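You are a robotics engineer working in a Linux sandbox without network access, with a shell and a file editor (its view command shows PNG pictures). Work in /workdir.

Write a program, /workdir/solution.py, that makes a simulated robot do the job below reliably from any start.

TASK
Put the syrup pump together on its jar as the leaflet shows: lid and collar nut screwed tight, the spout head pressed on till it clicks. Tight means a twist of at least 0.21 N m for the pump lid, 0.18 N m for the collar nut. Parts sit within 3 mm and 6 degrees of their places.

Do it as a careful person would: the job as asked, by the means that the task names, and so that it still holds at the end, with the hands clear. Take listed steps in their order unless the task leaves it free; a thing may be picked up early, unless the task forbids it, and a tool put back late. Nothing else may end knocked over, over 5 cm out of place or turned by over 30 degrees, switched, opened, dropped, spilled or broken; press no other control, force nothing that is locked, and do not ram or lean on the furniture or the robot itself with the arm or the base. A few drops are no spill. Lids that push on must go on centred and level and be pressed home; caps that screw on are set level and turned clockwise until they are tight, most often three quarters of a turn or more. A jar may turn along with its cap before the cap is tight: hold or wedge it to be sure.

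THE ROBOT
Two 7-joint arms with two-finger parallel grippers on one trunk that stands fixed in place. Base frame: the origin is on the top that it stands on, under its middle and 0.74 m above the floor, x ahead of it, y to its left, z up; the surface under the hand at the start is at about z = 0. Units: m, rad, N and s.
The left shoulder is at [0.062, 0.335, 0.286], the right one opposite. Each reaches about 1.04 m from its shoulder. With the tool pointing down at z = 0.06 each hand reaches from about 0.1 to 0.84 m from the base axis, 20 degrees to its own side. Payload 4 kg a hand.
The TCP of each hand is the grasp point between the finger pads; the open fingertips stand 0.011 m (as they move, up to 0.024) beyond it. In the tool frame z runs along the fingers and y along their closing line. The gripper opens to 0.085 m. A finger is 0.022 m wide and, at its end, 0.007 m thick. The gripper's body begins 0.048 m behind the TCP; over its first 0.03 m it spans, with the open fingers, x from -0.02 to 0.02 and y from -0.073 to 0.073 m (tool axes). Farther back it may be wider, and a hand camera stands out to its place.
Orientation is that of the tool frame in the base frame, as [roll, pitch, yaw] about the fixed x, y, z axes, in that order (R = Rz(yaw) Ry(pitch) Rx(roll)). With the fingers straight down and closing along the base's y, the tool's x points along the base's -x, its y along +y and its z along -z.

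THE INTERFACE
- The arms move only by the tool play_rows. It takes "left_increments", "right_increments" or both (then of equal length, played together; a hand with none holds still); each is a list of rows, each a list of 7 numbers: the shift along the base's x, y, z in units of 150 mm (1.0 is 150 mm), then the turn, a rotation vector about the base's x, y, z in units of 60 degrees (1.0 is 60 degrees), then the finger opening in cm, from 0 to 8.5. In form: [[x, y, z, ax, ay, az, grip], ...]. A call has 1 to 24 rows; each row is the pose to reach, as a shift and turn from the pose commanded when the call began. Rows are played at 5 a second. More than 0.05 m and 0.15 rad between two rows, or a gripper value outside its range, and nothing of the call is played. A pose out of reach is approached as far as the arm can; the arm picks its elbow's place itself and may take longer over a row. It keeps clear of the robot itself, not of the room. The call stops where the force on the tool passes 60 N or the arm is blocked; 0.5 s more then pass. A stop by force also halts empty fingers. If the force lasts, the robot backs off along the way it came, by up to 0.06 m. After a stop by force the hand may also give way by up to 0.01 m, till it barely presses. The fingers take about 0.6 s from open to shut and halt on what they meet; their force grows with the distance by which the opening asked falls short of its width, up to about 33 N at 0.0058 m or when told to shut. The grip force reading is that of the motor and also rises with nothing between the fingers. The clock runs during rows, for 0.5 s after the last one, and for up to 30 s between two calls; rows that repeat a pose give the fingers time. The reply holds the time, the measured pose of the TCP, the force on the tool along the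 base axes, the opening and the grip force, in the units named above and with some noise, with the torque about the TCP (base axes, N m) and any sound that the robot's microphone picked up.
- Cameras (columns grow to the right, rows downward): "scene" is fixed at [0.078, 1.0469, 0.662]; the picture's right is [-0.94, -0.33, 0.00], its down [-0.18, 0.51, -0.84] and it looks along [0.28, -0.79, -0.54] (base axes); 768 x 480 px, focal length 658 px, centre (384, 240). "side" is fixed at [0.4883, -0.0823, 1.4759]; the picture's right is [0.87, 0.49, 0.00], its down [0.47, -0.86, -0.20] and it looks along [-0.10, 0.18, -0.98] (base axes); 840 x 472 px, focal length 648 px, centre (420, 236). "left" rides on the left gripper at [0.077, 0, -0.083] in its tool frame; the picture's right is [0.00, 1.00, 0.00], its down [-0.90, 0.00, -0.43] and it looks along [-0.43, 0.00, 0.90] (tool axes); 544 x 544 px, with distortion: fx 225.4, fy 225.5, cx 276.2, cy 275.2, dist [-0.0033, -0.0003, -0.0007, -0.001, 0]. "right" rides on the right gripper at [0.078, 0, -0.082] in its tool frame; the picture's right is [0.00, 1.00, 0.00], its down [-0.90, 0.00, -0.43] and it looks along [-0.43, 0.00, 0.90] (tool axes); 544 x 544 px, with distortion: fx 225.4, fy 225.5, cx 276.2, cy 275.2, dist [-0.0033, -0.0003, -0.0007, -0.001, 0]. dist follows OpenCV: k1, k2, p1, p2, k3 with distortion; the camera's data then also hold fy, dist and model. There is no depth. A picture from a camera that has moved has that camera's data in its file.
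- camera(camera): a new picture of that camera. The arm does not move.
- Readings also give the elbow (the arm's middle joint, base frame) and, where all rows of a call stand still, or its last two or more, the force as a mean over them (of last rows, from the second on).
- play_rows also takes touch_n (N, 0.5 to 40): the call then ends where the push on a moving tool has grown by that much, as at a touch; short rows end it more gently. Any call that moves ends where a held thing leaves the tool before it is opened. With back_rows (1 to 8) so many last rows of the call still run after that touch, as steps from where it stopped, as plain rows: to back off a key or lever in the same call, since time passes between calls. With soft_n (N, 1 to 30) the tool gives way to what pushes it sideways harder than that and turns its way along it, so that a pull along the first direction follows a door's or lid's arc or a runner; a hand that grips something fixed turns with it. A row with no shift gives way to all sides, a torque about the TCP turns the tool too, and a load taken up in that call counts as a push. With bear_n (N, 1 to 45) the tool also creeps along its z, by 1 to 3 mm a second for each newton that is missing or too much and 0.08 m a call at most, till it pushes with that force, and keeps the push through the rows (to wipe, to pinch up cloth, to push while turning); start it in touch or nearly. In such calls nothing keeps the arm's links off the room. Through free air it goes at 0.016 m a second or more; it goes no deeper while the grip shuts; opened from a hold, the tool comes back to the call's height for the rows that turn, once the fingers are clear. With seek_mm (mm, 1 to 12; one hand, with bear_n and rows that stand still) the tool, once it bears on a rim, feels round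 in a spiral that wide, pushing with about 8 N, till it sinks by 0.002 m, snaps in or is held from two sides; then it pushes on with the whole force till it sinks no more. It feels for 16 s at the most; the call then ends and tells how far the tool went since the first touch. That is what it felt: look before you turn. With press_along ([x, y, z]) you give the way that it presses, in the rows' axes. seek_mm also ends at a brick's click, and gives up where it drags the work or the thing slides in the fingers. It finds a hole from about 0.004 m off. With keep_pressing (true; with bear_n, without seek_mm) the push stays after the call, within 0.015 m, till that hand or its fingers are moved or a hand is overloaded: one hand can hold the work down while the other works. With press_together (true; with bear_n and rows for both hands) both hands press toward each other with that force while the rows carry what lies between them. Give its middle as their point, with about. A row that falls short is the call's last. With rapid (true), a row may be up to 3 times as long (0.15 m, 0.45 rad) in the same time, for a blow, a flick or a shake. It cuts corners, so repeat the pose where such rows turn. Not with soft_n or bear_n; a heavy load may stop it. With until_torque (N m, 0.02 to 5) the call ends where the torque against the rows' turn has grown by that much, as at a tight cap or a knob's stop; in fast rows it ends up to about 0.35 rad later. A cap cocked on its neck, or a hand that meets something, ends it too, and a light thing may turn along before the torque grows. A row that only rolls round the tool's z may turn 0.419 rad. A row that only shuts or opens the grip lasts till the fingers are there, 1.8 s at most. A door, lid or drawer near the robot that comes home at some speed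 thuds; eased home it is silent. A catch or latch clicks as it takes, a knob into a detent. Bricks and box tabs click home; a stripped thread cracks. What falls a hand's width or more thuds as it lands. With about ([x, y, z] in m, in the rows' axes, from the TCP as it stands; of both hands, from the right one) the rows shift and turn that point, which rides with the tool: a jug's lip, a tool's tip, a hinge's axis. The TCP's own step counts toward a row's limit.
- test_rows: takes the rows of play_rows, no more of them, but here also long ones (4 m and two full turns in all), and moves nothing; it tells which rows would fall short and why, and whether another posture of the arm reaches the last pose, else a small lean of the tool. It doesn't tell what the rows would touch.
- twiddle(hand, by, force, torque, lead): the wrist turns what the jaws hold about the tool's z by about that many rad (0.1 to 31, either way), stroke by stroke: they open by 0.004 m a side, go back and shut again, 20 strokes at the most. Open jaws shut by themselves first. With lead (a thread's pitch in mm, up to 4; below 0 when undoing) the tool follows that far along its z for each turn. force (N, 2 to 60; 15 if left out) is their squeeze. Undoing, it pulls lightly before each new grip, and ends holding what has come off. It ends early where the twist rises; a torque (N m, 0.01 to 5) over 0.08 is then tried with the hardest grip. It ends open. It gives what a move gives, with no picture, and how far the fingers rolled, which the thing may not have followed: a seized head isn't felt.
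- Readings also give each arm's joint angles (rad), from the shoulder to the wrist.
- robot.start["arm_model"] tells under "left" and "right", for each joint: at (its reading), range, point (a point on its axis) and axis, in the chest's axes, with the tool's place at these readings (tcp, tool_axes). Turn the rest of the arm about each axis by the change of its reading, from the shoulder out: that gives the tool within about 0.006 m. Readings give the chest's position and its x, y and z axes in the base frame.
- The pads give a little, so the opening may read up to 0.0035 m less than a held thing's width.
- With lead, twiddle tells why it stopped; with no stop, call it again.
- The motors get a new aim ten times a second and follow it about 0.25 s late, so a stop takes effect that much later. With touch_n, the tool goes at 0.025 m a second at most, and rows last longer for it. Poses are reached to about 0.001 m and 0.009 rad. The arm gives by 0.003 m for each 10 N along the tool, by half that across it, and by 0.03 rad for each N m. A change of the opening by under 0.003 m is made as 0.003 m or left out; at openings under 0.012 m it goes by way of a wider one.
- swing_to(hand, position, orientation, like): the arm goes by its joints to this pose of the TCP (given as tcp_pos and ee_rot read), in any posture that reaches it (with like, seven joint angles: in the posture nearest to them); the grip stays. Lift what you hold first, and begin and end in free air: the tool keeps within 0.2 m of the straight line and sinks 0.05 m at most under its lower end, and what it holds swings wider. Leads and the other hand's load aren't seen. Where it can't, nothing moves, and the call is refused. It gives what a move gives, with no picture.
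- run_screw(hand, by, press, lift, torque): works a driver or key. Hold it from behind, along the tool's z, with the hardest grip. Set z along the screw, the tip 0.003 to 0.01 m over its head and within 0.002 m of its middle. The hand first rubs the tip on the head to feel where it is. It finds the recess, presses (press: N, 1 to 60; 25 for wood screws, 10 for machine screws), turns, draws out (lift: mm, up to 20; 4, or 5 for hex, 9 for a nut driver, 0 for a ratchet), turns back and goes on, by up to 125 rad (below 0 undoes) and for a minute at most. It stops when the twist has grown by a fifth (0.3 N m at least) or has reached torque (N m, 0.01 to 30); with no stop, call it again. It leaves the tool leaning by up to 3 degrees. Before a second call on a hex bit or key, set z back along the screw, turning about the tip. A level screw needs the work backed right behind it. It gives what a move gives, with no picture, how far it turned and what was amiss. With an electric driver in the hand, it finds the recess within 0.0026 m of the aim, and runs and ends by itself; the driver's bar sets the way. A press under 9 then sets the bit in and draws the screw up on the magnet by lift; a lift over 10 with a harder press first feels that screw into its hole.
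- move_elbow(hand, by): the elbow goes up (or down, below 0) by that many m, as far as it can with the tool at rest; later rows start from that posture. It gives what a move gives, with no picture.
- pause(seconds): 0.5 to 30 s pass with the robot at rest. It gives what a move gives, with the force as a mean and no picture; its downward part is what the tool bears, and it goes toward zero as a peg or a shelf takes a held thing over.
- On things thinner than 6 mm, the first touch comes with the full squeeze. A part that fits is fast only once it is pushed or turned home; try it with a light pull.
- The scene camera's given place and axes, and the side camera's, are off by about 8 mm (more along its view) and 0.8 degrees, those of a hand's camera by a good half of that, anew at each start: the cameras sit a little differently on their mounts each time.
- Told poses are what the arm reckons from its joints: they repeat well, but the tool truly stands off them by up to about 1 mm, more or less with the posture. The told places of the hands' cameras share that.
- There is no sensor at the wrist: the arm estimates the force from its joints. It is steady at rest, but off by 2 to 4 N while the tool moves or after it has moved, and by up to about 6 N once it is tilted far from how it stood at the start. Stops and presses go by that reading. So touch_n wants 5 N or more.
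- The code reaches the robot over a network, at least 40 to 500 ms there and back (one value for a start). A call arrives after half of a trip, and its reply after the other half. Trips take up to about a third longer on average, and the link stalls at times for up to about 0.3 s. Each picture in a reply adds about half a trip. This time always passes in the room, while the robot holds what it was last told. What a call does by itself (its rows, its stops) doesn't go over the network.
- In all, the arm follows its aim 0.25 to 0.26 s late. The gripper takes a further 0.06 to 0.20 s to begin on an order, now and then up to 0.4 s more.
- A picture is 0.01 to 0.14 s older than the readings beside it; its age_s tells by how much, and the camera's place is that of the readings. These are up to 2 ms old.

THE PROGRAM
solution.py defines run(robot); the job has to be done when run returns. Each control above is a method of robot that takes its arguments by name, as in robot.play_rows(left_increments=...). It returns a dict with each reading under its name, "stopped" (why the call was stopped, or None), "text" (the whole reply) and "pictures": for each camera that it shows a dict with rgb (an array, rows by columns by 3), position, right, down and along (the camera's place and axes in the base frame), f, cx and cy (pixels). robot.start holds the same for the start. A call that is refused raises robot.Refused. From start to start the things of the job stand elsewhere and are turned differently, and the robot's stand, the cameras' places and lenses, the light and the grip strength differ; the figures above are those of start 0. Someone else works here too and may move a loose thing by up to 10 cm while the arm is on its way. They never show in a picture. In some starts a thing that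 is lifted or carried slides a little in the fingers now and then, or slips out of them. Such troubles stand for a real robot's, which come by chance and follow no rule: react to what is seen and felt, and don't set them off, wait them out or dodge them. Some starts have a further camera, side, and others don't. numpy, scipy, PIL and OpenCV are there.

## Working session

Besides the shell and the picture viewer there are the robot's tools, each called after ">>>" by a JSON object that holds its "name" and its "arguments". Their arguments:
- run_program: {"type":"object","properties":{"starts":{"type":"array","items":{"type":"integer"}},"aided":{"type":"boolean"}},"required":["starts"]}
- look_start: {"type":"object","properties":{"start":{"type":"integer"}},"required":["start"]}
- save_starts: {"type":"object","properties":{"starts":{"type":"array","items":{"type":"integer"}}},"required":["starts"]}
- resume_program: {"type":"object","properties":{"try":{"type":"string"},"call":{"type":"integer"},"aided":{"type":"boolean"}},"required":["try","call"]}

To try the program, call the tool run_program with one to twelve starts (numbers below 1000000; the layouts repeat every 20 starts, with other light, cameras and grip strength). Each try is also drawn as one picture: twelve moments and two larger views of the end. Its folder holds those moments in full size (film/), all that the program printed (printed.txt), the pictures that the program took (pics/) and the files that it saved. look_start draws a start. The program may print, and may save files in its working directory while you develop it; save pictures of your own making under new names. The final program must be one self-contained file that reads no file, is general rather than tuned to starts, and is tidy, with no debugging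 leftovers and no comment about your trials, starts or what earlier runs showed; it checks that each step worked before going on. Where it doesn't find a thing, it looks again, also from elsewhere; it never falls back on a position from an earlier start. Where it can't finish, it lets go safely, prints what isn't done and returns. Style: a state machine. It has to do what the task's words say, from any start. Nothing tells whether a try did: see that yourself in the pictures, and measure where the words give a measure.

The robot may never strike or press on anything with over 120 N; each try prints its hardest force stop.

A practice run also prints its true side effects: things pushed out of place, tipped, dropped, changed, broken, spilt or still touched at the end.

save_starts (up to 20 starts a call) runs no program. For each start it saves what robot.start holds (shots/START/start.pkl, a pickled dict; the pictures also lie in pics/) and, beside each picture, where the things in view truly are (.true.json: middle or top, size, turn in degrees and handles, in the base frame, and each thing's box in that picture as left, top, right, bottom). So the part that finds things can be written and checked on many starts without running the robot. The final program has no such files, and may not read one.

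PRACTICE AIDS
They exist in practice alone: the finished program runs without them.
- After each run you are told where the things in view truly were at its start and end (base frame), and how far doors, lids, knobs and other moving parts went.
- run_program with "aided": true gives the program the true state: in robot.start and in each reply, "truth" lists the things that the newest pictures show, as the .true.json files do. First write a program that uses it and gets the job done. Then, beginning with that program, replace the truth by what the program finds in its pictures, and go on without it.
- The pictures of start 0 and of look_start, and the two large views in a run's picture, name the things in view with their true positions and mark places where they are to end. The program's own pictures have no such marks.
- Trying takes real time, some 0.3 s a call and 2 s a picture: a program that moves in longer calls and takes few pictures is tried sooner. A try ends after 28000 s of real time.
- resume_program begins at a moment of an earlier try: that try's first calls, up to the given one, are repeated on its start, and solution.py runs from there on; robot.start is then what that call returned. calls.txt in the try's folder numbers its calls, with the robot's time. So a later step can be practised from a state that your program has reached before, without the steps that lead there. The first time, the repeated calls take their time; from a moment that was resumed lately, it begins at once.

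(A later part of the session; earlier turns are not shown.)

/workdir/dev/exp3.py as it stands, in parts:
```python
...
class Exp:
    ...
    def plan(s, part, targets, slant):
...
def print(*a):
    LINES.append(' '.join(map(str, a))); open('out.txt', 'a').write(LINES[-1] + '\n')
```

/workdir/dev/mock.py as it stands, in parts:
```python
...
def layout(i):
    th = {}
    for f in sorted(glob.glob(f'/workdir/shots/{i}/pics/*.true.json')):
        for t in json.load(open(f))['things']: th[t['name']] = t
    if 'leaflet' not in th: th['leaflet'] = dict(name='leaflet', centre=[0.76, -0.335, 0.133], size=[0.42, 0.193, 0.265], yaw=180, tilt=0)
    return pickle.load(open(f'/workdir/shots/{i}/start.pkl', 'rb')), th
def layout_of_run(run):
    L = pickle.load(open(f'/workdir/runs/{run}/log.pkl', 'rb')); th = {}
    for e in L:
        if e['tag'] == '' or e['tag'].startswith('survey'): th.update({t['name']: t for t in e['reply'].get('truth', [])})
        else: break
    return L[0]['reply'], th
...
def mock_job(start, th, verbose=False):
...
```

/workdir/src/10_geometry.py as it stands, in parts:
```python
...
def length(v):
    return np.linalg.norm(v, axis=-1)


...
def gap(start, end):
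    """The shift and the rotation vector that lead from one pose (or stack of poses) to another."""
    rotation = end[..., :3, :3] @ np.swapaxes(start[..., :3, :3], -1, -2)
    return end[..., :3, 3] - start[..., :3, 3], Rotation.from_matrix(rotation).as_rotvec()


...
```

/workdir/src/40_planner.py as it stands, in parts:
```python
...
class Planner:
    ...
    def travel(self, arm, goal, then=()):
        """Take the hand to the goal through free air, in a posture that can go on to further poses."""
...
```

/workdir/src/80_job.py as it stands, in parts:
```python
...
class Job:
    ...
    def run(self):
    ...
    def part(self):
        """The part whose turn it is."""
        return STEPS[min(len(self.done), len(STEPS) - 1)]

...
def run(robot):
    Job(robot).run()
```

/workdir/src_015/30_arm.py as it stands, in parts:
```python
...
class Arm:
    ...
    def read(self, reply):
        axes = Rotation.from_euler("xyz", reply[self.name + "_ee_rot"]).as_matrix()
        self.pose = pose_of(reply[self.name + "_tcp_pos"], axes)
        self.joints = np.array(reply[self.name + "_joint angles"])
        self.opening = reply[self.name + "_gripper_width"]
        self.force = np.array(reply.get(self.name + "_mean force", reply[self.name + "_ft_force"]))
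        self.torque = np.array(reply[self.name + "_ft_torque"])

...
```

```bash
cd /workdir; cat src/65_eyes.py; cat build.py dev/t_mock.py dev/wrap.py dev/drop.py dev/ed.py dev/log.sh
```

```text
class Eyes:
    """Takes views with the hand cameras and keeps the world up to date with them.

    misses are finds that were not borne out, and hunches the spots where something missing may have shown.
    """

    def __init__(self, rig, world):
        self.rig, self.world = rig, world
        self.first = rig.robot.start["pictures"]
        self.told = {arm: inverse(arm.pose) @ camera_pose(self.first[arm.name]) for arm in rig.arms}
        self.mounts, self.woods = {}, {}
        self.misses, self.hunches = [], []

    def shoot(self, arm):
        """A picture, with the tool's pose and the bodies that cover the robot in it."""
        picture = self.rig.picture(arm)
        tool = camera_pose(picture) @ inverse(self.told[arm])
        covers = [transform(tool, hull) for hull in gripper_hulls(arm.opening)]
        covers += [post.hull() for post in self.world.posts]
        for each in self.rig.arms:
            centres, radii = each.outline(each.joints[None])
            spheres = list(zip(centres[0], radii))
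            covers += [centre + 0.85 * radius * SPHERE for centre, radius in spheres[:9 if each is arm else None]]
        return picture, tool, covers

    def develop(self, arm, shots):
        """Views from shots; the first ones of a camera also show where it sits and how it renders the wood."""
        if arm not in self.mounts:
            self.mounts[arm] = find_mount([self.first[arm.name]] + [shot[0] for shot in shots], self.told[arm])[0]
        views = []
        for picture, tool, covers in shots:
            view = View(picture, tool @ self.mounts[arm])
            view.block(view.free, covers)
            views.append(view)
        if arm not in self.woods:
            self.woods[arm] = wood_shade(views)
        for view, (_, tool, _) in zip(views, shots):
            view.wood, view.tool = self.woods[arm], tool
        return views

    def look(self, arm):
        return self.develop(arm, [self.shoot(arm)])[0]

    def sights(self, arm, tools, thing, held=()):
        """For each tool pose, how many points on the thing's edges the camera would see from there."""
        view = View(self.first[arm.name], self.mounts[arm])
        view.block(view.free, gripper_hulls(arm.order or arm.opening))
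        model, pose = self.model(thing), self.world.poses[thing]

        def sight(tool):
            screens = [(other, inverse(tool) @ place) for other, place in self.world.others(thing)]
            return len(view.edges(model.shapes, inverse(tool) @ pose, [*screens, *held])[0])
        return np.array([sight(tool) for tool in tools])

    def model(self, thing):
        return self.world.pump() if thing is JAR else thing

    def refind(self, thing, views):
        pose = self.world.poses[thing]
        return refind(self.model(thing), shift(z=-pose[2, 3] * (thing is JAR)) @ pose, views, self.world.others(thing))

    def is_there(self, thing, pose, views):
        """Whether the thing shows at that pose in the latest view that has much of it in sight."""
        model, screens = self.model(thing), self.world.others(thing)
        counts = [len(view.edges(model.shapes, pose, screens)[0]) for view in views]
        latest = [view for view, count in zip(views, counts) if count >= 0.4 * max(counts)][-1:]
        if thing is JAR:
            return fit(model.shapes, pose, latest, freedom(0.0003 * np.eye(3)), None, screens, (2,))[1] > 0.24
        return likeness(model, pose, latest, screens)[0] > 0.8 * LIKELY

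    def lies_otherwise(self, part, views):
        """Whether a close look shows a loose part in another attitude than was thought; if so, that is noted."""
        pose = self.world.poses[part]
        spot = np.r_[transform(pose, part.centre)[:2], max(0, part.lowest(pose))]
        finds = [self.discount(part, find) for find in examine(part, spot, views, self.world.others(part))]
        score, other = max(finds, key=score_of, default=(0, pose))
        turned = length(gap(pose, other)[1]) if part is SPOUT else lean_of(inverse(pose) @ other)
        alike = part is BALL or turned < 0.25 or part is SPRING and turned > np.pi - 0.25
        if alike or score < max(LIKELY, self.discount(part, self.refind(part, views))[0] + 0.03):
            return False
        self.world.put(part, other)
        return True

    def find_on_pump(self, part, height, views):
        """The score of a part on the pump and its pose in the jar's frame: at the expected height, or higher."""
        jar, screens = self.world.poses[JAR], self.world.others(part)

        def tints(pose):
            skin = transform(pose, part.skin)
            shown = [look_up(view.tint(part.colour), view.project(skin[view.sees(skin, screens)])) for view in views]
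            return np.concatenate([[0], *shown])

        spins = [jar @ shift(z=height) @ turn(z=spin * DEGREE) for spin in range(0, 360 if part is SPOUT else 1, 3)]
        guess = spins[np.argmax(ndimage.gaussian_filter1d([np.sum(tints(pose) - 0.5) for pose in spins], 1, mode="wrap"))]
        ways = freedom([*0.0007 * LEVEL, 0.002 * UP], [*0.03 * LEVEL, 0.06 * UP])
        finds = []
        for rise in (0, 0.004, 0.008, 0.013, 0.02, 0.03, 0.045, 0.06):
            pose, match = fit(part.shapes, guess @ shift(z=rise), views, ways, None, screens, (4, 4, 3, 2, 2))
            vivid = 0.7 * (tints(pose).mean() - 0.45) if part.colour in ("blue", "yellow", "red") else 0
            finds.append((1.6 * match + vivid - 0.15 * (rise > 0), inverse(jar) @ pose))
        return max(finds, key=score_of)

    def discount(self, thing, find, unusual=0.0):
        """A find counts for less each time that it was not borne out, and by unusual if the thing is overturned."""
        score, pose = find
        missed = sum(other is thing and length(place[:3, 3] - pose[:3, 3]) < 0.015 and place[:3, 2] @ pose[:3, 2] > 0.5
                     for other, place in self.misses)
        return score - 0.12 * missed - unusual * (abs(pose - thing.rests[0])[2, 2] > 0.25), pose

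    def finds(self, thing, views):
        """Lists of scores and poses, one for each place where the thing may be; the likeliest places come first."""
        world, screens = self.world, self.world.others(thing)
        if thing in world.poses:
            yield [self.refind(thing, views)]
        if thing is PLUNGER and RACK in world.poses:
            score, pose = refind(thing, world.poses[RACK] @ RACK_SOCKET, views, screens, 0.002)
            yield [(1.3 * score, pose)]
        if JAR in world.poses and thing is world.next_part() and thing not in IN_BORE:
            jar = world.poses[JAR]
            score, place = self.find_on_pump(thing, thing.landing, nearest(views, jar[:3, 3] + UP * thing.landing))
            yield [(score, jar @ place)]
        spots = list(islice(likely_spots(thing, views, world), 5))
        if thing is LEAFLET:
            spots[1:1] = [spot + 0.12 * heading(angle) for spot in spots[:1] for angle in np.arange(4) * np.pi / 2]
        for spot in spots:
            finds = examine(self.model(thing), spot, views, screens)
            if thing is LEAFLET:
                best = sorted(finds, key=score_of)[-1:]
                finds = [refind(thing, pose, views, screens, 0.09) for score, pose in best if score > LIKELY / 2]
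            yield [(score, pose) for score, pose in finds if world.has_room_for(thing, pose)]

    def update(self, views, keep=False):
        """Search for what is not known; unless told to keep it, see that the rest is still in its place."""
        world, self.hunches = self.world, []
        if world.top is None:
            world.top = top_corners(views)
        for thing in THINGS:
            if thing in world.stacked or keep and thing in world.poses:
                continue
            best = []
            for finds in filter(None, self.finds(thing, views)):
                best.append(max((self.discount(thing, find, 0.06) for find in finds), key=score_of))
                if best[-1][0] > SURE and thing is not LEAFLET:
                    break
            best.sort(key=score_of, reverse=True)
            if best and best[0][0] > LIKELY:
                world.put(thing, best[0][1])
            elif thing not in (RACK, LEAFLET):
                world.take(thing)
                self.hunches += [transform(pose, thing.centre) for score, pose in best[:3] if score > HUNCH]
        if LEAFLET in world.poses:
            world.place_wall()
import sys,glob
fs=sorted(glob.glob('/workdir/src/*.py'))+sys.argv[1:]
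open('/workdir/solution.py','w').write(''.join(open(f).read() for f in fs))
exec(open('/workdir/dev/vis.py').read()); exec(open('/workdir/dev/mock.py').read())
v='-v' in sys.argv
for a in [a for a in sys.argv[1:] if a!='-v']:
    m,job=mock_job(*(layout(int(a)) if a.isdigit() else layout_of_run(a)),verbose=v); t0=time.time()
    job.run(); c=Counter(n for n,_ in m.trace)
    print(a,f'clock {m.clock:.0f} calls {m.calls} cpu {time.time()-t0:.0f} slowest {max(m.trace,key=lambda x:x[1])} swings {m.swings} elbows {m.elbows} set_down {c["set_down"]} recover {c["recover"]}',m.worst,m.worst_arm,f'carry rows {len(m.carry)} mean {np.mean(m.carry):.3f} max {max(m.carry):.2f} lsw {m.loaded_swings}',flush=True)

# ---- development wrapper
import builtins, traceback
np.set_printoptions(precision=1, suppress=True, linewidth=200)
STATES = 'survey search read_label choose approach grip lift set_down align insert press release screw check check_bore recover finish'.split()
MAX_SETBACKS = 4
def dev_job(robot):
    out = open('out.txt', 'w'); G = globals(); real_print = builtins.print
    def note(*a): real_print(*a, file=out, flush=True)
    def both(*a):
        note(*a)
        if not str(a[0]).startswith('   #'): real_print(*a)
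    G['print'] = both; G['note'] = note
    spy = Spy(robot); job = Job(spy); job.spy = spy
    def truth(name):
        for t in spy.log[-1]['reply'].get('truth', []):
            if t['name'] == name: return truth_pose(t)
    def err(thing, T):
        U = truth(thing.name)
        if U is None or T is None: return 'no truth'
        a = np.arccos(np.clip(abs(T[:3, 2] @ U[:3, 2]) if thing is BARREL else T[:3, 2] @ U[:3, 2], -1, 1)) if thing.round or thing is SPRING else length(gap(T, U)[1])
        c = UP * 0.0695 if thing is BARREL else thing.centre
        return f'err {(transform(T, c) - transform(U, c)) * 1000} {a / DEGREE * (thing is not BALL):.1f}deg'
    job.err = err; job.truth = truth
    E = job.eyes
    def patch(obj, name, after):
        f = obj[name] if isinstance(obj, dict) else getattr(obj, name)
        def g(*a, **k):
            r = f(*a, **k); after(r, *a, **k); return r
        obj.__setitem__(name, g) if isinstance(obj, dict) else setattr(obj, name, g)
    patch(E, 'refind', lambda r, th, *a, **k: spy.tag.startswith(('survey', 'search')) or note(f'      refind {th.name} {r[0]:.2f} {err(th, r[1])}'))
    patch(E, 'find_on_pump', lambda r, p, h, v: note(f'      on pump {p.name} {r[0]:.2f} off {(r[1][:3, 3] - UP * h) * 1000} lean {lean_of(r[1]) / DEGREE:.1f} yaw {yaw_of(r[1]) / DEGREE:.1f} {err(p, job.world.poses[JAR] @ r[1])}'))
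    patch(G, 'fit_held', lambda r, p, v, i: note(f'      held {p.name} change {(transform(r, p.centre) - transform(i, p.centre)) * 1000} {length(gap(r, i)[1]) / DEGREE:.1f}deg {err(p, v.tool @ r)}'))
    patch(E, 'is_there', lambda r, th, *a: r or note(f'      NOT THERE {th.name}'))
    patch(E, 'lies_otherwise', lambda r, p, v: r and note(f'      LIES OTHERWISE {p.name} {err(p, job.world.poses[p])}'))
    patch(G, 'bore_contrast', lambda r, *a: note(f'      bore {r:.2f}'))
    def after_label(r, v, j):
        U = truth(JAR.name); note(f'      label {r if r is None else round(r / DEGREE + 90)} true {U is not None and round(yaw_of(U) / DEGREE)}')
    patch(G, 'label_bearing', after_label)
    def after_update(r, *a, **k):
        T = {}
        for e in spy.log[-60:]:
            if e['tag'] == spy.tag: T.update({t['name']: t for t in e['reply'].get('truth', [])})
        spy.log.append(dict(n=spy.n, call='note', tag=spy.tag, args={}, reply=dict(truth=list(T.values()))))
        note('      top', (job.world.top.ravel() * 100).round(), 'walls', job.world.walls)
        for th in THINGS: note('      ', th.name, job.world.poses[th][:3, 3] * 1000 if th in job.world.poses else 'MISSING', err(th, job.world.poses.get(th)))
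    patch(E, 'update', after_update)
    def after_shoot(r, arm):
        spy.log[-1]['world'] = dict(poses={t.name: T for t, T in job.world.poses.items()}, stacked={t.name: T for t, T in job.world.stacked.items()}, inside=job.inside, top=job.world.top)
    patch(E, 'shoot', after_shoot)
    patch(job, 'twist', lambda r, *a: note(f'      twist {a[0]:.2f} -> {r} total {job.turned[job.plan.part]:.2f}', spy.st(job.plan.arm)))
    patch(job, 'lower', lambda r, *a: note('      lower', spy.st(job.plan.arm), f'foot {1000 * job.foot_height():.1f}', err(job.plan.part, job.plan.arm.pose @ job.inside)))
    def wrapped(name, f):
        def g():
            if spy.last['clock'] > 1500: raise RuntimeError('dev time limit')
            spy.tag = f'{name} {job.part.name}'; t0 = time.process_time(); note(f'#{spy.n} t={spy.last["clock"]:.0f} {spy.tag}')
            r = f(); p = job.plan
            if name == 'choose' and p: note(f'      plan {p.arm.name} {p.part.name} cost {p.cost:.2f} tilt {180 - lean_of(p.hold.pose) / DEGREE:.0f} to lean {-1 if p.target is None else lean_of(p.target) / DEGREE:.0f} w {p.hold.width:.4f} final {p.final} cpu {time.process_time() - t0:.1f}')
            if name in ('grip', 'press'): note('      ', spy.st(p.arm))
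            return r
        g.__name__ = name; return g
    for name in STATES: setattr(job, name, wrapped(name, getattr(job, name)))
    return job
def run(robot):
    job = dev_job(robot)
    try: job.run()
    except Exception: print(traceback.format_exc()[-1500:])
    finally: job.spy.save()


# ---- practice: let parts go on the way, to try the recovery
_plain_dev_job = dev_job
def dev_job(robot):
    job = _plain_dev_job(robot); rig = job.rig; play = rig.play
    rng = np.random.default_rng(int(robot.start['pictures']['left']['rgb'].sum()))
    weights = np.array([3, 2, 0.7, 2, 2, 3, 3, 1.5, 3]); todo = set(rng.choice(9, DROPS, replace=False, p=weights / weights.sum()))
    def dropping(arm, path, **options):
        if job.spy.tag.startswith('align') and len(arm.load) and len(path) > 4 and not options and STEPS.index(job.plan.part) in todo:
            todo.discard(STEPS.index(job.plan.part)); k = int(rng.integers(1, min(len(path), 20) - 1))
            offset, rotation = gap(arm.aim, np.asarray(path[:k + 2]))
            grips = [0] * k + [min(8.5, 100 * arm.opening + 1.2)] * 2
            rig.call('play_rows', **{arm.name + '_increments': np.column_stack([offset / 0.15, rotation / (60 * DEGREE), grips]).tolist()})
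            arm.aim, arm.aim_readings = arm.pose, 0
            reply = play(arm, [arm.aim] * 2)[1]
            note(f'      PRACTICE DROP {job.plan.part.name} row {k}/{len(path)} at {arm.pose[:3, 3] * 1000}')
            return False, dict(reply, stopped='practice drop')
        return play(arm, path, **options)
    rig.play = dropping
    return job
DROPS = 2
MAX_SETBACKS = 5
def sub(path, old, new):
    path='/workdir/'+path; s=open(path).read(); assert s.count(old)==1, (path, old[:60], s.count(old)); open(path,'w').write(s.replace(old,new))
def block(path, start, end, new):
    path='/workdir/'+path; s=open(path).read(); a=s.index(start); b=s.index(end,a) if end else len(s); open(path,'w').write(s[:a]+new+s[b:])
#!/bin/bash
# usage: dev/log.sh run from to  (call numbers)
awk -v a=$2 -v b=$3 '/^#[0-9]/{n=substr($1,2)+0} n>=a && n<=b' /workdir/runs/$1/out.txt | grep -v "^       [a-z]" | sed 's/; the commanded pose.*//; s/the force on the tool changed by as much as was asked/TOUCH/; s/np.float64//g' | cut -c1-${4:-190}
```

```bash
cd /workdir; cat dev/mock.py; cat dev/t_slips.py; sed -n 1,40p dev/vis.py
```

```text
"""Kinematic stand-in for the robot and its eyes (no physics) to test planning and the state machine offline."""
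import pickle, json, glob
def layout(i):
    th = {}
    for f in sorted(glob.glob(f'/workdir/shots/{i}/pics/*.true.json')):
        for t in json.load(open(f))['things']: th[t['name']] = t
    if 'leaflet' not in th: th['leaflet'] = dict(name='leaflet', centre=[0.76, -0.335, 0.133], size=[0.42, 0.193, 0.265], yaw=180, tilt=0)
    return pickle.load(open(f'/workdir/shots/{i}/start.pkl', 'rb')), th
def layout_of_run(run):
    L = pickle.load(open(f'/workdir/runs/{run}/log.pkl', 'rb')); th = {}
    for e in L:
        if e['tag'] == '' or e['tag'].startswith('survey'): th.update({t['name']: t for t in e['reply'].get('truth', [])})
        else: break
    return L[0]['reply'], th
class Mock:
    class Refused(Exception): pass
    def __init__(s, start, th):
        s.start = start; s.arms = {n: Arm(n, s.start) for n in ('left', 'right')}
        s.world = World(list(s.arms.values()))
        for n, t in th.items():
            if n not in PARTS: continue
            T = truth_pose(t)
            if n == 'pump barrel' and T[2, 2] < 0: T = T @ shift(z=0.139) @ turn(x=np.pi)
            if abs(T[2, 2]) > 0.999 and T[2, 3] < 0.003: T[2, 3] = 0
            s.world.poses[PARTS[n]] = T
        s.world.top = np.array([(-0.15, -0.55), (0.8, 0.6)])
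        L = s.world.poses[LEAFLET]; back = L[:3, 1]
        if abs(back[0]) > abs(back[1]): s.world.top[1, 0] = max(0.72, transform(L, LEAFLET.corners)[:, 0].max() + 0.03)
        else: s.world.top = np.array([(-0.15, min(-0.45, transform(L, LEAFLET.corners)[:, 1].min() - 0.03)), (1.05, 0.45)])
        s.world.place_wall()
        s.q = {n: a.joints for n, a in s.arms.items()}; s.T = {n: a.pose for n, a in s.arms.items()}; s.w = {n: 0.085 for n in s.arms}
        s.clock = 0; s.swings = 0; s.elbows = 0; s.held = None; s.turned = Counter(); s.worst = (1, ''); s.worst_arm = (1, ''); s.tag = ''; s.calls = 0; s.carry = []; s.loaded_swings = 0
    def reply(s, text='', stopped=None):
        s.calls += 1
        r = dict(stopped=stopped, text=text or 'clock: 0', clock=round(s.clock, 1), pictures={})
        for n in s.arms:
            r.update({n + '_tcp_pos': s.T[n][:3, 3].round(4).tolist(), n + '_ee_rot': Rotation.from_matrix(s.T[n][:3, :3]).as_euler('xyz').round(4).tolist(), n + '_joint angles': s.q[n].round(3).tolist(),
                      n + '_gripper_width': s.w[n], n + '_ft_force': [0, 0, 0], n + '_ft_torque': [0, 0, 0], n + '_grip_force': 0})
        return r
    def watch(s, n):
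        a = s.arms[n]; o = [m for m in s.arms if m != n][0]; sp = hand_spheres(s.w[n]); skip = [s.held[1]] if s.held else []
        d = (s.world.distance(transform(s.T[n], sp[:, :3]), skip) - sp[:, 3]).min()
        s.worst = min(s.worst, (round(float(d), 4), s.tag))
        c, r = a.outline(s.q[n][None]); d = min((s.world.distance(c[0, 2:-7]) - r[2:-7]).min(), spaces_between(c[:, 2:], r[2:], *s.arms[o].outline(s.q[o][None])).min())
        s.worst_arm = min(s.worst_arm, (round(float(d), 4), s.tag))
    def fingers(s, n, w):
        W = s.world
        if w == 0 and not s.held:
            part = s.job.plan.part; s.held = (n, part, inverse(s.T[n]) @ W.poses[part]); s.w[n] = s.job.plan.hold.width - 0.002
            if not (part in W.stacked and s.job.plan.target is None): W.stacked.pop(part, None)
        elif w > 0:
            if s.held and s.held[0] == n:
                part = s.held[1]; T = W.poses[part]; J = W.poses[JAR]
                if length(T[:2, 3] - J[:2, 3]) < 0.004:
                    z = part.seat if part is SPOUT else part.landing - (part.landing - part.seat) * min(1, s.turned[part] / (part.thread + 1e-9))
                    W.stack(part, shift(z=z) @ turn(z=yaw_of(T) - yaw_of(J)))
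                else:
                    rests = part.rests
                    rest = rests[0] if part is LID and T[2, 2] > 0.3 else max(rests, key=lambda r: r[2, 2] * T[2, 2] + np.sqrt(abs((1 - r[2, 2] ** 2) * (1 - T[2, 2] ** 2))) if part is not SPOUT else r[2, :3] @ T[2, :3])
                    if abs(rest[2, 2] - T[2, 2]) > 0.02: W.poses[part] = part.resting(turn(z=yaw_of(T @ inverse(rest))) @ rest, transform(T, part.centre) * (1, 1, 0))
                s.held = None
            s.w[n] = w
    def play_rows(s, **kw):
        text = ''; stopped = None
        for n, a in s.arms.items():
            rows = kw.get(n + '_increments')
            if rows is None: continue
            T0 = s.T[n]; m = len(rows); assert 1 <= m <= 24
            for r in np.array(rows):
                T = moved(T0, r[:3] * 0.15, r[3:6] * np.pi / 3); d, w = gap(s.T[n], T)
                roll = length(d) < 0.002 and length(np.cross(w, T[:3, 2])) < 0.01
                if length(d) > 0.05 or length(w) > (0.419 if roll else 0.15): raise s.Refused(f'row too long {length(d)} {length(w)}')
                q, ok = a.solve(s.q[n][None], T[None], 6)
                if a.slack(q)[0] < -0.2 or length(gap(a.forward(q)[0][0], T)[0]) > 0.002 or (q[0] < a.low).any() or (q[0] > a.high).any(): text = 'out of reach'; break
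                if s.held and s.held[0] == n:
                    part = s.held[1]; P = T @ s.held[2]
                    if 'until_torque' in kw:
                        s.turned[part] += -w[2]
                        if s.turned[part] > part.thread: s.turned[part] += w[2]; stopped = 'the torque grew by the amount asked'; break
                    elif 'touch_n' in kw:
                        on = length(P[:2, 3] - s.world.poses[JAR][:2, 3]) < 0.004
                        low = P[2, 3] - part.landing if on else transform(P, part.corners)[:, 2].min()
                        if low < -0.0005:
                            T = shift(z=-low) @ T; stopped = 'touch'; P = T @ s.held[2]
                    if part not in s.world.stacked: s.world.poses[part] = P
                if s.held and s.held[0] == n and s.tag.startswith(('align', 'set_down')): s.carry.append(transform(T @ s.held[2], s.held[1].corners)[:, 2].min())
                s.q[n], s.T[n] = q[0], T; s.fingers(n, r[6] / 100); s.watch(n)
                if stopped: break
            if kw.get('bear_n', 0) > 30: text = 'heard: snap'
        s.clock += 0.2 * m + 0.8
        return s.reply(text, stopped)
    def swing_to(s, hand, position, orientation, like):
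        s.clock += 3 + 3 * np.abs(s.q[hand] - like).max(); s.q[hand] = np.array(like); s.swings += 1; s.loaded_swings += bool(s.held)
        s.T[hand] = pose_of(position, Rotation.from_euler('xyz', orientation).as_matrix()); return s.reply()
    def move_elbow(s, hand, by):
        q, g = s.arms[hand].postures(s.T[hand][None]); s.q[hand] = min(q[g], key=lambda v: np.abs(v - s.q[hand])[4:].max()); s.clock += 3; s.elbows += 1; return s.reply()
    def camera(s, camera): r = s.reply(); r['pictures'] = {camera: s.start['pictures'][camera]}; return r
    def pause(s, **kw): return s.reply()
class Dummy: pass
def mock_job(start, th, verbose=False):
    m = Mock(start, th); job = Job(m); m.job = job; E = job.eyes; W = job.world
    E.mounts = dict(E.told)
    def look(arm):
        job.rig.picture(arm); v = Dummy(); v.free = None; v.block = lambda *a: None; v.tool = arm.pose; v.eye = transform(arm.pose, E.told[arm][:3, 3]); return v
    E.look = look; E.shoot = look; E.develop = lambda arm, shots: shots
    E.refind = lambda thing, views, *a, **k: (1.0, m.world.poses[thing].copy())
    def update(views, keep=False):
        W.top = m.world.top
        for t, T in m.world.poses.items():
            if t not in W.stacked and not (m.held and m.held[1] is t): W.put(t, T.copy())
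        W.place_wall()
    E.update = update; E.is_there = lambda *a: True; E.lies_otherwise = lambda *a: False
    E.find_on_pump = lambda part, height, views: (1.0, inverse(W.poses[JAR]) @ m.world.poses[part]) if part in m.world.stacked else (0, np.eye(4))
    G = globals(); G['fit_held'] = lambda part, view, inside: m.held[2]
    G['label_bearing'] = lambda views, jar: yaw_of(m.world.poses[JAR]) - np.pi / 2 if len(views) > 1 else None
    G['bore_contrast'] = lambda view, jar: 0 if SPRING in m.world.stacked else 1.5 * (BALL in m.world.stacked)
    m.trace = []
    def wrapped(name, f):
        def g():
            m.tag = f'{name} {job.part.name}'; t0 = time.process_time()
            try: return f()
            finally:
                p = job.plan; m.trace.append((name, time.process_time() - t0))
                if verbose: print(f'{m.clock:6.0f} cpu {time.process_time() - t0:4.1f} {m.tag:28}', f'{p.arm.name} {p.part.name} cost {p.cost:.2f} tilt {180 - lean_of(p.hold.pose) / DEGREE:.0f} to lean {-1 if p.target is None else lean_of(p.target) / DEGREE:.0f} w {p.hold.width:.4f} final {p.final}' if p and name == 'choose' else '')
        g.__name__ = name; return g
    for name in Job.STATES: setattr(job, name, wrapped(name, getattr(job, name)))
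    return m, job
Job.STATES = 'survey search read_label choose approach grip lift set_down align insert press release screw check check_bore recover finish'.split()
import pickle, sys, glob, numpy as np
np.set_printoptions(precision=3, suppress=True, linewidth=200)
for d in sorted(sum((glob.glob(f'/workdir/runs/{a}*') for a in sys.argv[1:]), [])):
    try: L=pickle.load(open(d+'/log.pkl','rb'))
    except Exception: continue
    last=-9
    for i,e in enumerate(L):
        st=e['reply'].get('stopped') or ''
        if 'left the tool' in st and i>last+3:
            last=i; hand='left' if 'left hand' in st else 'right'; name=e['tag'].partition(' ')[2]
            g=max(j for j in range(i) if L[j]['tag'].startswith('grip')); 
            def tr(rng):
                for j in rng:
                    for t in L[j]['reply'].get('truth',[]):
                        if t['name']==name: return t['centre'], t['tilt']
            rows=e['args'].get(hand+'_increments',[])
            prev=[x for x in L[:i] if hand+'_tcp_pos' in x['reply']][-1]['reply']
            print(d[-11:], e['tag'], st[:18], f"of {len(rows)} t since grip {e['reply']['clock']-L[g]['reply']['clock']:.1f}", 'grip at', np.array(L[g]['reply'][hand+'_tcp_pos']), 'from', np.array(prev[hand+'_tcp_pos']), 'stop', np.array(e['reply'][hand+'_tcp_pos']), 'ends', tr(range(min(len(L)-1,i+28),i,-1)))
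"""Offline helpers: exec the sources, load logged pictures, draw overlays."""
import glob, pickle, sys, os, time
for _f in sorted(glob.glob('/workdir/src/*.py')): exec(compile(open(_f).read(), _f, 'exec'))
exec(open('/workdir/dev/common.py').read())
sys.path.insert(0, '/workdir/dev')
from show import pics, sheet, label
np.set_printoptions(precision=2, suppress=True, linewidth=170)
RUNS = sorted(os.path.basename(d) for d in glob.glob('/workdir/runs/009_*') + glob.glob('/workdir/runs/010_*'))
def tool_of(p):
    l, c = p['last'], p['cam']
    return pose_of(l[c + '_tcp_pos'], Rotation.from_euler('xyz', l[c + '_ee_rot']).as_matrix())
def crop(view, centre, half, size=400, marks=(), text=''):
    k = size / (2 * half); c = np.array(centre, float)
    M = np.array([[k, 0, size / 2 - k * c[0]], [0, k, size / 2 - k * c[1]]])
    im = cv2.warpAffine(view.rgb, M, (size, size), flags=cv2.INTER_CUBIC)
    for px, col in marks:
        for q in px: cv2.circle(im, tuple(np.rint((np.clip(k * (q - c) + size / 2, -999, 9999)) * 16).astype(int).tolist()), 14, col, -1, cv2.LINE_AA, 4)
    return label(im, text)
def overlay(view, shapes, pose, size=400, text='', pad=1.25, screens=()):
    P, px, n = view.edges(shapes, pose, screens)
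    h = view.project(transform(pose, np.vstack([x for s in shapes for x in s.hulls]))); lo, hi = np.clip(h.min(0), 0, 544), np.clip(h.max(0), 0, 544)
    return crop(view, (lo + hi) / 2, max(8, pad * (hi - lo).max() / 2), size, [(px, (0, 255, 255))], text)
MOUNT = pickle.load(open('/workdir/dev/mount.pkl', 'rb')); _TOLD = {}
def load(run):
    P = pics(run); st = pickle.load(open(f'/workdir/runs/{run}/log.pkl', 'rb'))[0]['reply']
    for c in ('left', 'right'):
        _TOLD[run, c] = inverse(tool_of(dict(last=st, cam=c))) @ camera_pose(st['pictures'][c])
        if (run, c) not in MOUNT:
            MOUNT[run, c] = find_mount([st['pictures'][c]] + [p['pic'] for p in P if p['cam'] == c and p['last'][c + '_gripper_width'] > 0.084][:4], _TOLD[run, c])[0]
            pickle.dump(MOUNT, open('/workdir/dev/mount.pkl', 'wb'))
    for i, p in enumerate(P):
        p['run'], p['i'] = run, i; p['tool'] = camera_pose(p['pic']) @ inverse(_TOLD[run, p['cam']]); p['w'] = p['last'][p['cam'] + '_gripper_width']
        p['T'] = {t['name']: t for t in p['truth'] or []}
    return P
def view_of(p):
    v = View(p['pic'], p['tool'] @ MOUNT[p['run'], p['cam']]); v.tool = p['tool']; v.rgb = p['pic']['rgb']
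    v.block(v.free, [transform(p['tool'], h) for h in gripper_hulls(p['w'])]); return v
def true_pose(p, name):
    T = truth_pose(p['T'][name])
    if name == 'pump barrel' and T[2, 2] < 0: T = T @ shift(z=0.139) @ turn(x=np.pi)
```

```bash
cd /workdir; export OMP_NUM_THREADS=1; python3 dev/t_slips.py 010 013 014 015 016 2>&1 | tail -40; cat dev/common.py
```

```text
010_start41 grip guide bush stopped in row 7 ( of 11 t since grip 2.0 grip at [ 0.116 -0.2    0.077] from [ 0.116 -0.2    0.077] stop [ 0.313 -0.065  0.209] ends None
010_start44 look pump lid stopped in row 1 ( of 2 t since grip 0.8 grip at [0.218 0.013 0.186] from [0.218 0.013 0.186] stop [0.212 0.01  0.182] ends ([0.409, 0.036, 0.028], 144)
010_start51 after collar nut stopped in row 7 ( of 24 t since grip 46.1 grip at [0.387 0.089 0.285] from [0.333 0.043 0.194] stop [0.441 0.148 0.195] ends ([0.336, 0.085, 0.155], 0)
013_start63 align pump plunger stopped in row 9 ( of 11 t since grip 3.7 grip at [ 0.168 -0.013  0.099] from [ 0.168 -0.013  0.119] stop [ 0.324 -0.091  0.266] ends ([0.167, -0.241, 0.008], 94)
013_start63 align pump plunger stopped in row 7 ( of 24 t since grip 3.3 grip at [ 0.149 -0.204  0.031] from [ 0.15  -0.204  0.052] stop [ 0.189 -0.179  0.221] ends ([0.213, -0.253, 0.008], 94)
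013_start70 align portion ring stopped in row 9 ( of 13 t since grip 3.7 grip at [ 0.269 -0.159  0.027] from [ 0.27  -0.159  0.047] stop [ 0.358 -0.048  0.255] ends ([0.362, -0.009, 0.012], 90)
013_start72 align pump lid stopped in row 1 ( of 17 t since grip 2.3 grip at [ 0.797 -0.138  0.036] from [ 0.797 -0.138  0.057] stop [ 0.798 -0.138  0.069] ends ([0.831, -0.129, 0.022], 0)
014_start73 align spout head stopped in row 6 ( of 6 t since grip 30.0 grip at [0.679 0.171 0.027] from [0.534 0.024 0.253] stop [0.534 0.204 0.281] ends ([1.007, 0.154, 0.013], 180)
014_start80 align pump lid stopped in row 24  of 24 t since grip 6.6 grip at [0.446 0.495 0.036] from [0.446 0.495 0.055] stop [0.732 0.33  0.327] ends ([0.751, 0.303, 0.062], 60)
014_start91 lift pump lid stopped in row 1 ( of 1 t since grip 1.4 grip at [0.365 0.279 0.036] from [0.365 0.279 0.036] stop [0.365 0.279 0.056] ends ([0.36, 0.277, 0.022], 0)
16_start103 align pump lid stopped in row 4 ( of 7 t since grip 2.8 grip at [ 0.697 -0.104  0.036] from [ 0.697 -0.103  0.055] stop [ 0.636 -0.179  0.114] ends ([0.697, -0.108, 0.022], 0)
16_start104 set_down pump barrel stopped in row 7 ( of 10 t since grip 3.4 grip at [ 0.255 -0.306  0.03 ] from [ 0.255 -0.306  0.05 ] stop [ 0.428 -0.365  0.091] ends ([0.371, -0.403, 0.014], 87)
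16_start109 align spout head stopped in row 10  of 15 t since grip 4.2 grip at [0.284 0.234 0.026] from [0.284 0.234 0.046] stop [0.264 0.09  0.146] ends ([0.221, 0.063, 0.013], 90)
16_start110 set_down guide bush stopped in row 12  of 24 t since grip 4.5 grip at [ 0.381 -0.388  0.025] from [ 0.38  -0.388  0.045] stop [ 0.468 -0.334  0.279] ends ([0.643, -0.829, -0.726], 122)


import pickle, time
PARTS = {p.name: p for p in THINGS}
def truth_pose(t):
    part = PARTS.get(t['name']); yaw = t['yaw'] * DEGREE; tilt = t['tilt'] * DEGREE
    R = turn(z=yaw) @ turn(x=tilt) if t['name'] != 'valve ball' else np.eye(4)
    off = shift(z=-t['size'][2] / 2)
    if part is SPOUT: off = off @ shift(x=-0.032)
    return shift(*t['centre']) @ R @ off
STD = ('clock','_tcp_pos','_ee_rot','_ft_force','_ft_torque','_gripper_width','_grip_force','_joint angles','_elbow','chest','joints allow','mean force','stops so far','taken')
class Spy:
    """Wraps the robot: logs every call."""
    def __init__(s, robot, strip=False):
        s.robot = robot; s.Refused = robot.Refused; s.start = robot.start; s.log = []; s.n = 0; s.tag = ''; s.last = robot.start
        s.truth = {t['name']: t for t in robot.start.get('truth', [])}
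        s.log.append(dict(n=0, call='start', tag='', args={}, reply=robot.start))
    def __getattr__(s, name):
        f = getattr(s.robot, name)
        def g(**kw):
            s.n += 1
            try: r = f(**kw)
            except s.Refused as e:
                print('   #%d refused %s %s' % (s.n, name, e)); raise
            if 'clock' in r: s.last = r
            if name == 'camera': s.truth.update({t['name']: t for t in r.get('truth', [])})
            s.log.append(dict(n=s.n, call=name, tag=s.tag, args=kw, reply=r))
            ex = [l for l in r['text'].split('\n') if not any(k in l.split(':')[0] for k in STD)]
            if ex: print('   #%d %s: %s' % (s.n, name, ' | '.join(ex)))
            return r
        return g
    def st(s, arm):
        l = s.last; h = arm.name
        return f"#{s.n} t={l['clock']} p={l[h+'_tcp_pos']} yaw={l[h+'_ee_rot'][2]} q7={l[h+'_joint angles'][6]} F={l[h+'_ft_force']} T={l[h+'_ft_torque']} w={l[h+'_gripper_width']} g={l[h+'_grip_force']}"
    def save(s): pickle.dump(s.log, open('log.pkl', 'wb'))
```

```bash
cd /workdir; export OMP_NUM_THREADS=1; cat > dev/t_carry.py <<'EOF'
exec(open('/workdir/dev/vis.py').read()); exec(open('/workdir/dev/mock.py').read())
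for a in sys.argv[1:]:
    m,job=mock_job(*(layout(int(a)) if a.isdigit() else layout_of_run(a))); t0=time.time()
    P=job.planner; travel=P.travel; out=[]
    def tr(arm,goal,*a_,**k):
        n=len(m.carry); sw=m.loaded_swings; loaded=len(arm.load); q0=arm.joints.copy(); T0=arm.aim
        travel(arm,goal,*a_,**k)
        if loaded:
            c=np.array(m.carry[n:] or [0]); out.append((m.tag,job.plan.part.name,len(c),c.max(),c.mean(),m.loaded_swings-sw,length(gap(T0,goal)[0]),length(gap(T0,goal)[1]),q0[6],arm.joints[6]))
    P.travel=tr
    job.run()
    c=np.array(m.carry)
    print(a,f'clock {m.clock:.0f} cpu {time.time()-t0:.0f} rows {len(c)} mean {c.mean():.3f} sum {c.sum():.1f} over .26: {(c>.26).sum()} lsw {m.loaded_swings}',m.worst,m.worst_arm,flush=True)
    for o in out:
        if o[3]>0.28 or o[5] or o[2]>26 or o[0].startswith('set') and o[3]>0.12: print('     %s (%s) rows %d max %.2f mean %.2f swing %d dist %.2f rot %.2f q7 %.1f -> %.1f'%o,flush=True)
EOF
(python3 dev/t_carry.py 0 1 2 3 4 5 6 7 8 9 016_start110 > /tmp/c0.txt 2>&1 &) ; python3 dev/t_carry.py 10 11 12 13 14 15 16 17 18 19 > /tmp/c1.txt 2>&1; sleep 30; cat /tmp/c0.txt /tmp/c1.txt | grep -v "pump is put"
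```

```text
0 clock 517 cpu 29 rows 105 mean 0.134 sum 14.1 over .26: 0 lsw 0 (0.0007, 'grip pump barrel') (0.0627, 'insert pump barrel')
1 clock 554 cpu 37 rows 203 mean 0.127 sum 25.8 over .26: 0 lsw 1 (0.0005, 'insert pump spring') (-0.0328, 'survey pump lid')
     align pump barrel (pump barrel) rows 7 max 0.24 mean 0.16 swing 1 dist 0.42 rot 1.71 q7 -0.3 -> 2.4
     align valve ball (valve ball) rows 50 max 0.18 mean 0.17 swing 0 dist 0.30 rot 0.07 q7 2.1 -> -2.4
     align pump plunger (pump plunger) rows 39 max 0.18 mean 0.08 swing 0 dist 0.35 rot 1.06 q7 -2.5 -> 1.6
2 clock 536 cpu 31 rows 137 mean 0.148 sum 20.3 over .26: 0 lsw 0 (0.0005, 'insert valve ball') (-0.0193, 'survey pump lid')
3 clock 571 cpu 38 rows 190 mean 0.118 sum 22.5 over .26: 0 lsw 0 (0.0005, 'insert valve ball') (0.0166, 'survey pump lid')
     align pump barrel (pump barrel) rows 38 max 0.18 mean 0.15 swing 0 dist 0.41 rot 2.20 q7 1.3 -> -2.3
     align valve ball (valve ball) rows 44 max 0.18 mean 0.08 swing 0 dist 0.46 rot 0.40 q7 1.6 -> -2.1
4 clock 604 cpu 38 rows 321 mean 0.137 sum 43.8 over .26: 0 lsw 0 (0.0005, 'insert pump spring') (0.036, 'approach collar nut')
     set_down pump barrel (pump barrel) rows 42 max 0.06 mean 0.06 swing 0 dist 0.28 rot 1.03 q7 2.3 -> -1.6
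     align pump barrel (pump barrel) rows 36 max 0.19 mean 0.17 swing 0 dist 0.51 rot 2.02 q7 -0.7 -> 2.5
     align valve ball (valve ball) rows 48 max 0.18 mean 0.16 swing 0 dist 0.32 rot 0.19 q7 -2.1 -> 2.4
     align collar nut (collar nut) rows 49 max 0.26 mean 0.20 swing 0 dist 0.42 rot 0.00 q7 -2.8 -> 2.0
     align portion ring (portion ring) rows 49 max 0.24 mean 0.13 swing 0 dist 0.27 rot 0.07 q7 -2.4 -> 2.4
     align spout head (spout head) rows 29 max 0.24 mean 0.09 swing 0 dist 0.36 rot 2.50 q7 -2.0 -> 0.9
5 clock 536 cpu 30 rows 183 mean 0.130 sum 23.8 over .26: 0 lsw 0 (0.0005, 'insert valve ball') (0.0368, 'approach pump barrel')
     align pump lid (pump lid) rows 53 max 0.18 mean 0.14 swing 0 dist 0.28 rot 0.59 q7 -2.7 -> 2.6
     align spout head (spout head) rows 35 max 0.24 mean 0.09 swing 0 dist 0.49 rot 2.97 q7 2.2 -> -1.9
6 clock 551 cpu 31 rows 140 mean 0.142 sum 19.9 over .26: 0 lsw 0 (0.0005, 'insert valve ball') (0.06, 'insert pump barrel')
     align pump barrel (pump barrel) rows 35 max 0.21 mean 0.17 swing 0 dist 0.33 rot 2.46 q7 -2.6 -> 0.9
7 clock 510 cpu 28 rows 159 mean 0.134 sum 21.3 over .26: 0 lsw 0 (0.0003, 'release pump barrel') (0.0371, 'check pump barrel')
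     align pump lid (pump lid) rows 51 max 0.18 mean 0.14 swing 0 dist 0.23 rot 0.33 q7 -2.4 -> 2.8
8 clock 560 cpu 31 rows 176 mean 0.189 sum 33.2 over .26: 38 lsw 0 (0.0005, 'insert valve ball') (0.041, 'approach pump barrel')
     align pump barrel (pump barrel) rows 36 max 0.21 mean 0.18 swing 0 dist 0.48 rot 2.12 q7 -0.4 -> 2.1
     align collar nut (collar nut) rows 13 max 0.29 mean 0.20 swing 0 dist 0.33 rot 0.35 q7 2.9 -> 2.3
     align portion ring (portion ring) rows 52 max 0.30 mean 0.26 swing 0 dist 0.40 rot 0.07 q7 -2.7 -> 2.1
9 clock 539 cpu 32 rows 185 mean 0.134 sum 24.8 over .26: 0 lsw 0 (0.0005, 'insert pump spring') (0.036, 'approach collar nut')
     align pump barrel (pump barrel) rows 37 max 0.21 mean 0.16 swing 0 dist 0.27 rot 3.09 q7 -2.5 -> 1.8
     align collar nut (collar nut) rows 41 max 0.24 mean 0.10 swing 0 dist 0.32 rot 0.94 q7 -2.6 -> 1.7
     align spout head (spout head) rows 34 max 0.24 mean 0.12 swing 0 dist 0.28 rot 1.94 q7 -2.6 -> 1.1
016_start110 clock 529 cpu 30 rows 154 mean 0.122 sum 18.8 over .26: 4 lsw 0 (0.0005, 'insert pump spring') (0.0352, 'approach valve ball')
     set_down pump barrel (pump barrel) rows 19 max 0.32 mean 0.17 swing 0 dist 0.40 rot 0.02 q7 -1.2 -> -0.5
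10 clock 554 cpu 31 rows 156 mean 0.121 sum 18.9 over .26: 4 lsw 0 (0.0005, 'insert pump spring') (0.0407, 'approach valve ball')
     set_down pump barrel (pump barrel) rows 19 max 0.32 mean 0.17 swing 0 dist 0.40 rot 0.02 q7 -1.3 -> -0.5
11 clock 550 cpu 32 rows 160 mean 0.147 sum 23.4 over .26: 0 lsw 0 (0.0007, 'insert pump barrel') (0.0213, 'approach spout head')
     align pump barrel (pump barrel) rows 29 max 0.24 mean 0.19 swing 0 dist 0.37 rot 3.02 q7 -0.7 -> 2.1
     align collar nut (collar nut) rows 42 max 0.24 mean 0.14 swing 0 dist 0.27 rot 0.66 q7 2.0 -> -2.4
12 clock 502 cpu 33 rows 112 mean 0.140 sum 15.7 over .26: 2 lsw 0 (0.0005, 'insert valve ball') (0.0076, 'survey pump lid')
     align guide bush (guide bush) rows 13 max 0.29 mean 0.21 swing 0 dist 0.29 rot 0.05 q7 2.1 -> 2.1
13 clock 537 cpu 30 rows 114 mean 0.128 sum 14.6 over .26: 0 lsw 0 (0.0005, 'insert valve ball') (-0.0073, 'survey pump lid')
14 clock 549 cpu 33 rows 175 mean 0.145 sum 25.3 over .26: 0 lsw 0 (0.0005, 'insert pump spring') (0.061, 'insert pump barrel')
     align pump lid (pump lid) rows 54 max 0.18 mean 0.14 swing 0 dist 0.33 rot 0.77 q7 -2.5 -> 2.6
     align pump barrel (pump barrel) rows 36 max 0.20 mean 0.15 swing 0 dist 0.38 rot 2.20 q7 -1.1 -> 0.9
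15 clock 582 cpu 42 rows 247 mean 0.174 sum 43.0 over .26: 32 lsw 0 (0.0005, 'insert valve ball') (0.0417, 'align spout head')
     align pump barrel (pump barrel) rows 38 max 0.21 mean 0.17 swing 0 dist 0.47 rot 2.16 q7 -2.6 -> 1.5
     align collar nut (collar nut) rows 47 max 0.24 mean 0.15 swing 0 dist 0.27 rot 0.30 q7 2.3 -> -2.5
     set_down spout head (spout head) rows 25 max 0.30 mean 0.20 swing 0 dist 0.53 rot 1.54 q7 0.6 -> -1.4
     align spout head (spout head) rows 38 max 0.59 mean 0.38 swing 0 dist 0.43 rot 0.10 q7 -1.6 -> 1.2
16 clock 547 cpu 32 rows 170 mean 0.192 sum 32.7 over .26: 27 lsw 0 (0.0005, 'insert pump spring') (0.0196, 'approach spout head')
     align guide bush (guide bush) rows 52 max 0.29 mean 0.25 swing 0 dist 0.30 rot 0.05 q7 2.5 -> -2.5
     align spout head (spout head) rows 32 max 0.30 mean 0.24 swing 0 dist 0.47 rot 2.83 q7 -2.1 -> 1.3
17 clock 551 cpu 34 rows 202 mean 0.152 sum 30.6 over .26: 12 lsw 0 (0.0005, 'insert pump spring') (0.0619, 'insert pump barrel')
     set_down spout head (spout head) rows 68 max 0.30 mean 0.23 swing 0 dist 0.31 rot 1.83 q7 -2.7 -> 2.5
18 clock 584 cpu 36 rows 273 mean 0.166 sum 45.4 over .26: 39 lsw 0 (0.0005, 'insert valve ball') (0.0164, 'approach guide bush')
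     align valve ball (valve ball) rows 46 max 0.18 mean 0.08 swing 0 dist 0.27 rot 0.10 q7 2.7 -> -1.5
     align portion ring (portion ring) rows 45 max 0.24 mean 0.10 swing 0 dist 0.32 rot 0.12 q7 2.6 -> -1.5
     set_down spout head (spout head) rows 40 max 0.18 mean 0.11 swing 0 dist 0.49 rot 1.05 q7 -2.4 -> -1.0
     align spout head (spout head) rows 45 max 0.74 mean 0.47 swing 0 dist 0.43 rot 3.04 q7 -2.6 -> -2.4
19 clock 528 cpu 32 rows 131 mean 0.171 sum 22.4 over .26: 7 lsw 0 (0.0011, 'insert pump spring') (0.0158, 'approach spout head')
     align pump barrel (pump barrel) rows 33 max 0.22 mean 0.19 swing 0 dist 0.27 rot 2.68 q7 -1.8 -> 1.9
     align spout head (spout head) rows 22 max 0.30 mean 0.23 swing 0 dist 0.37 rot 2.13 q7 2.3 -> 1.0
```

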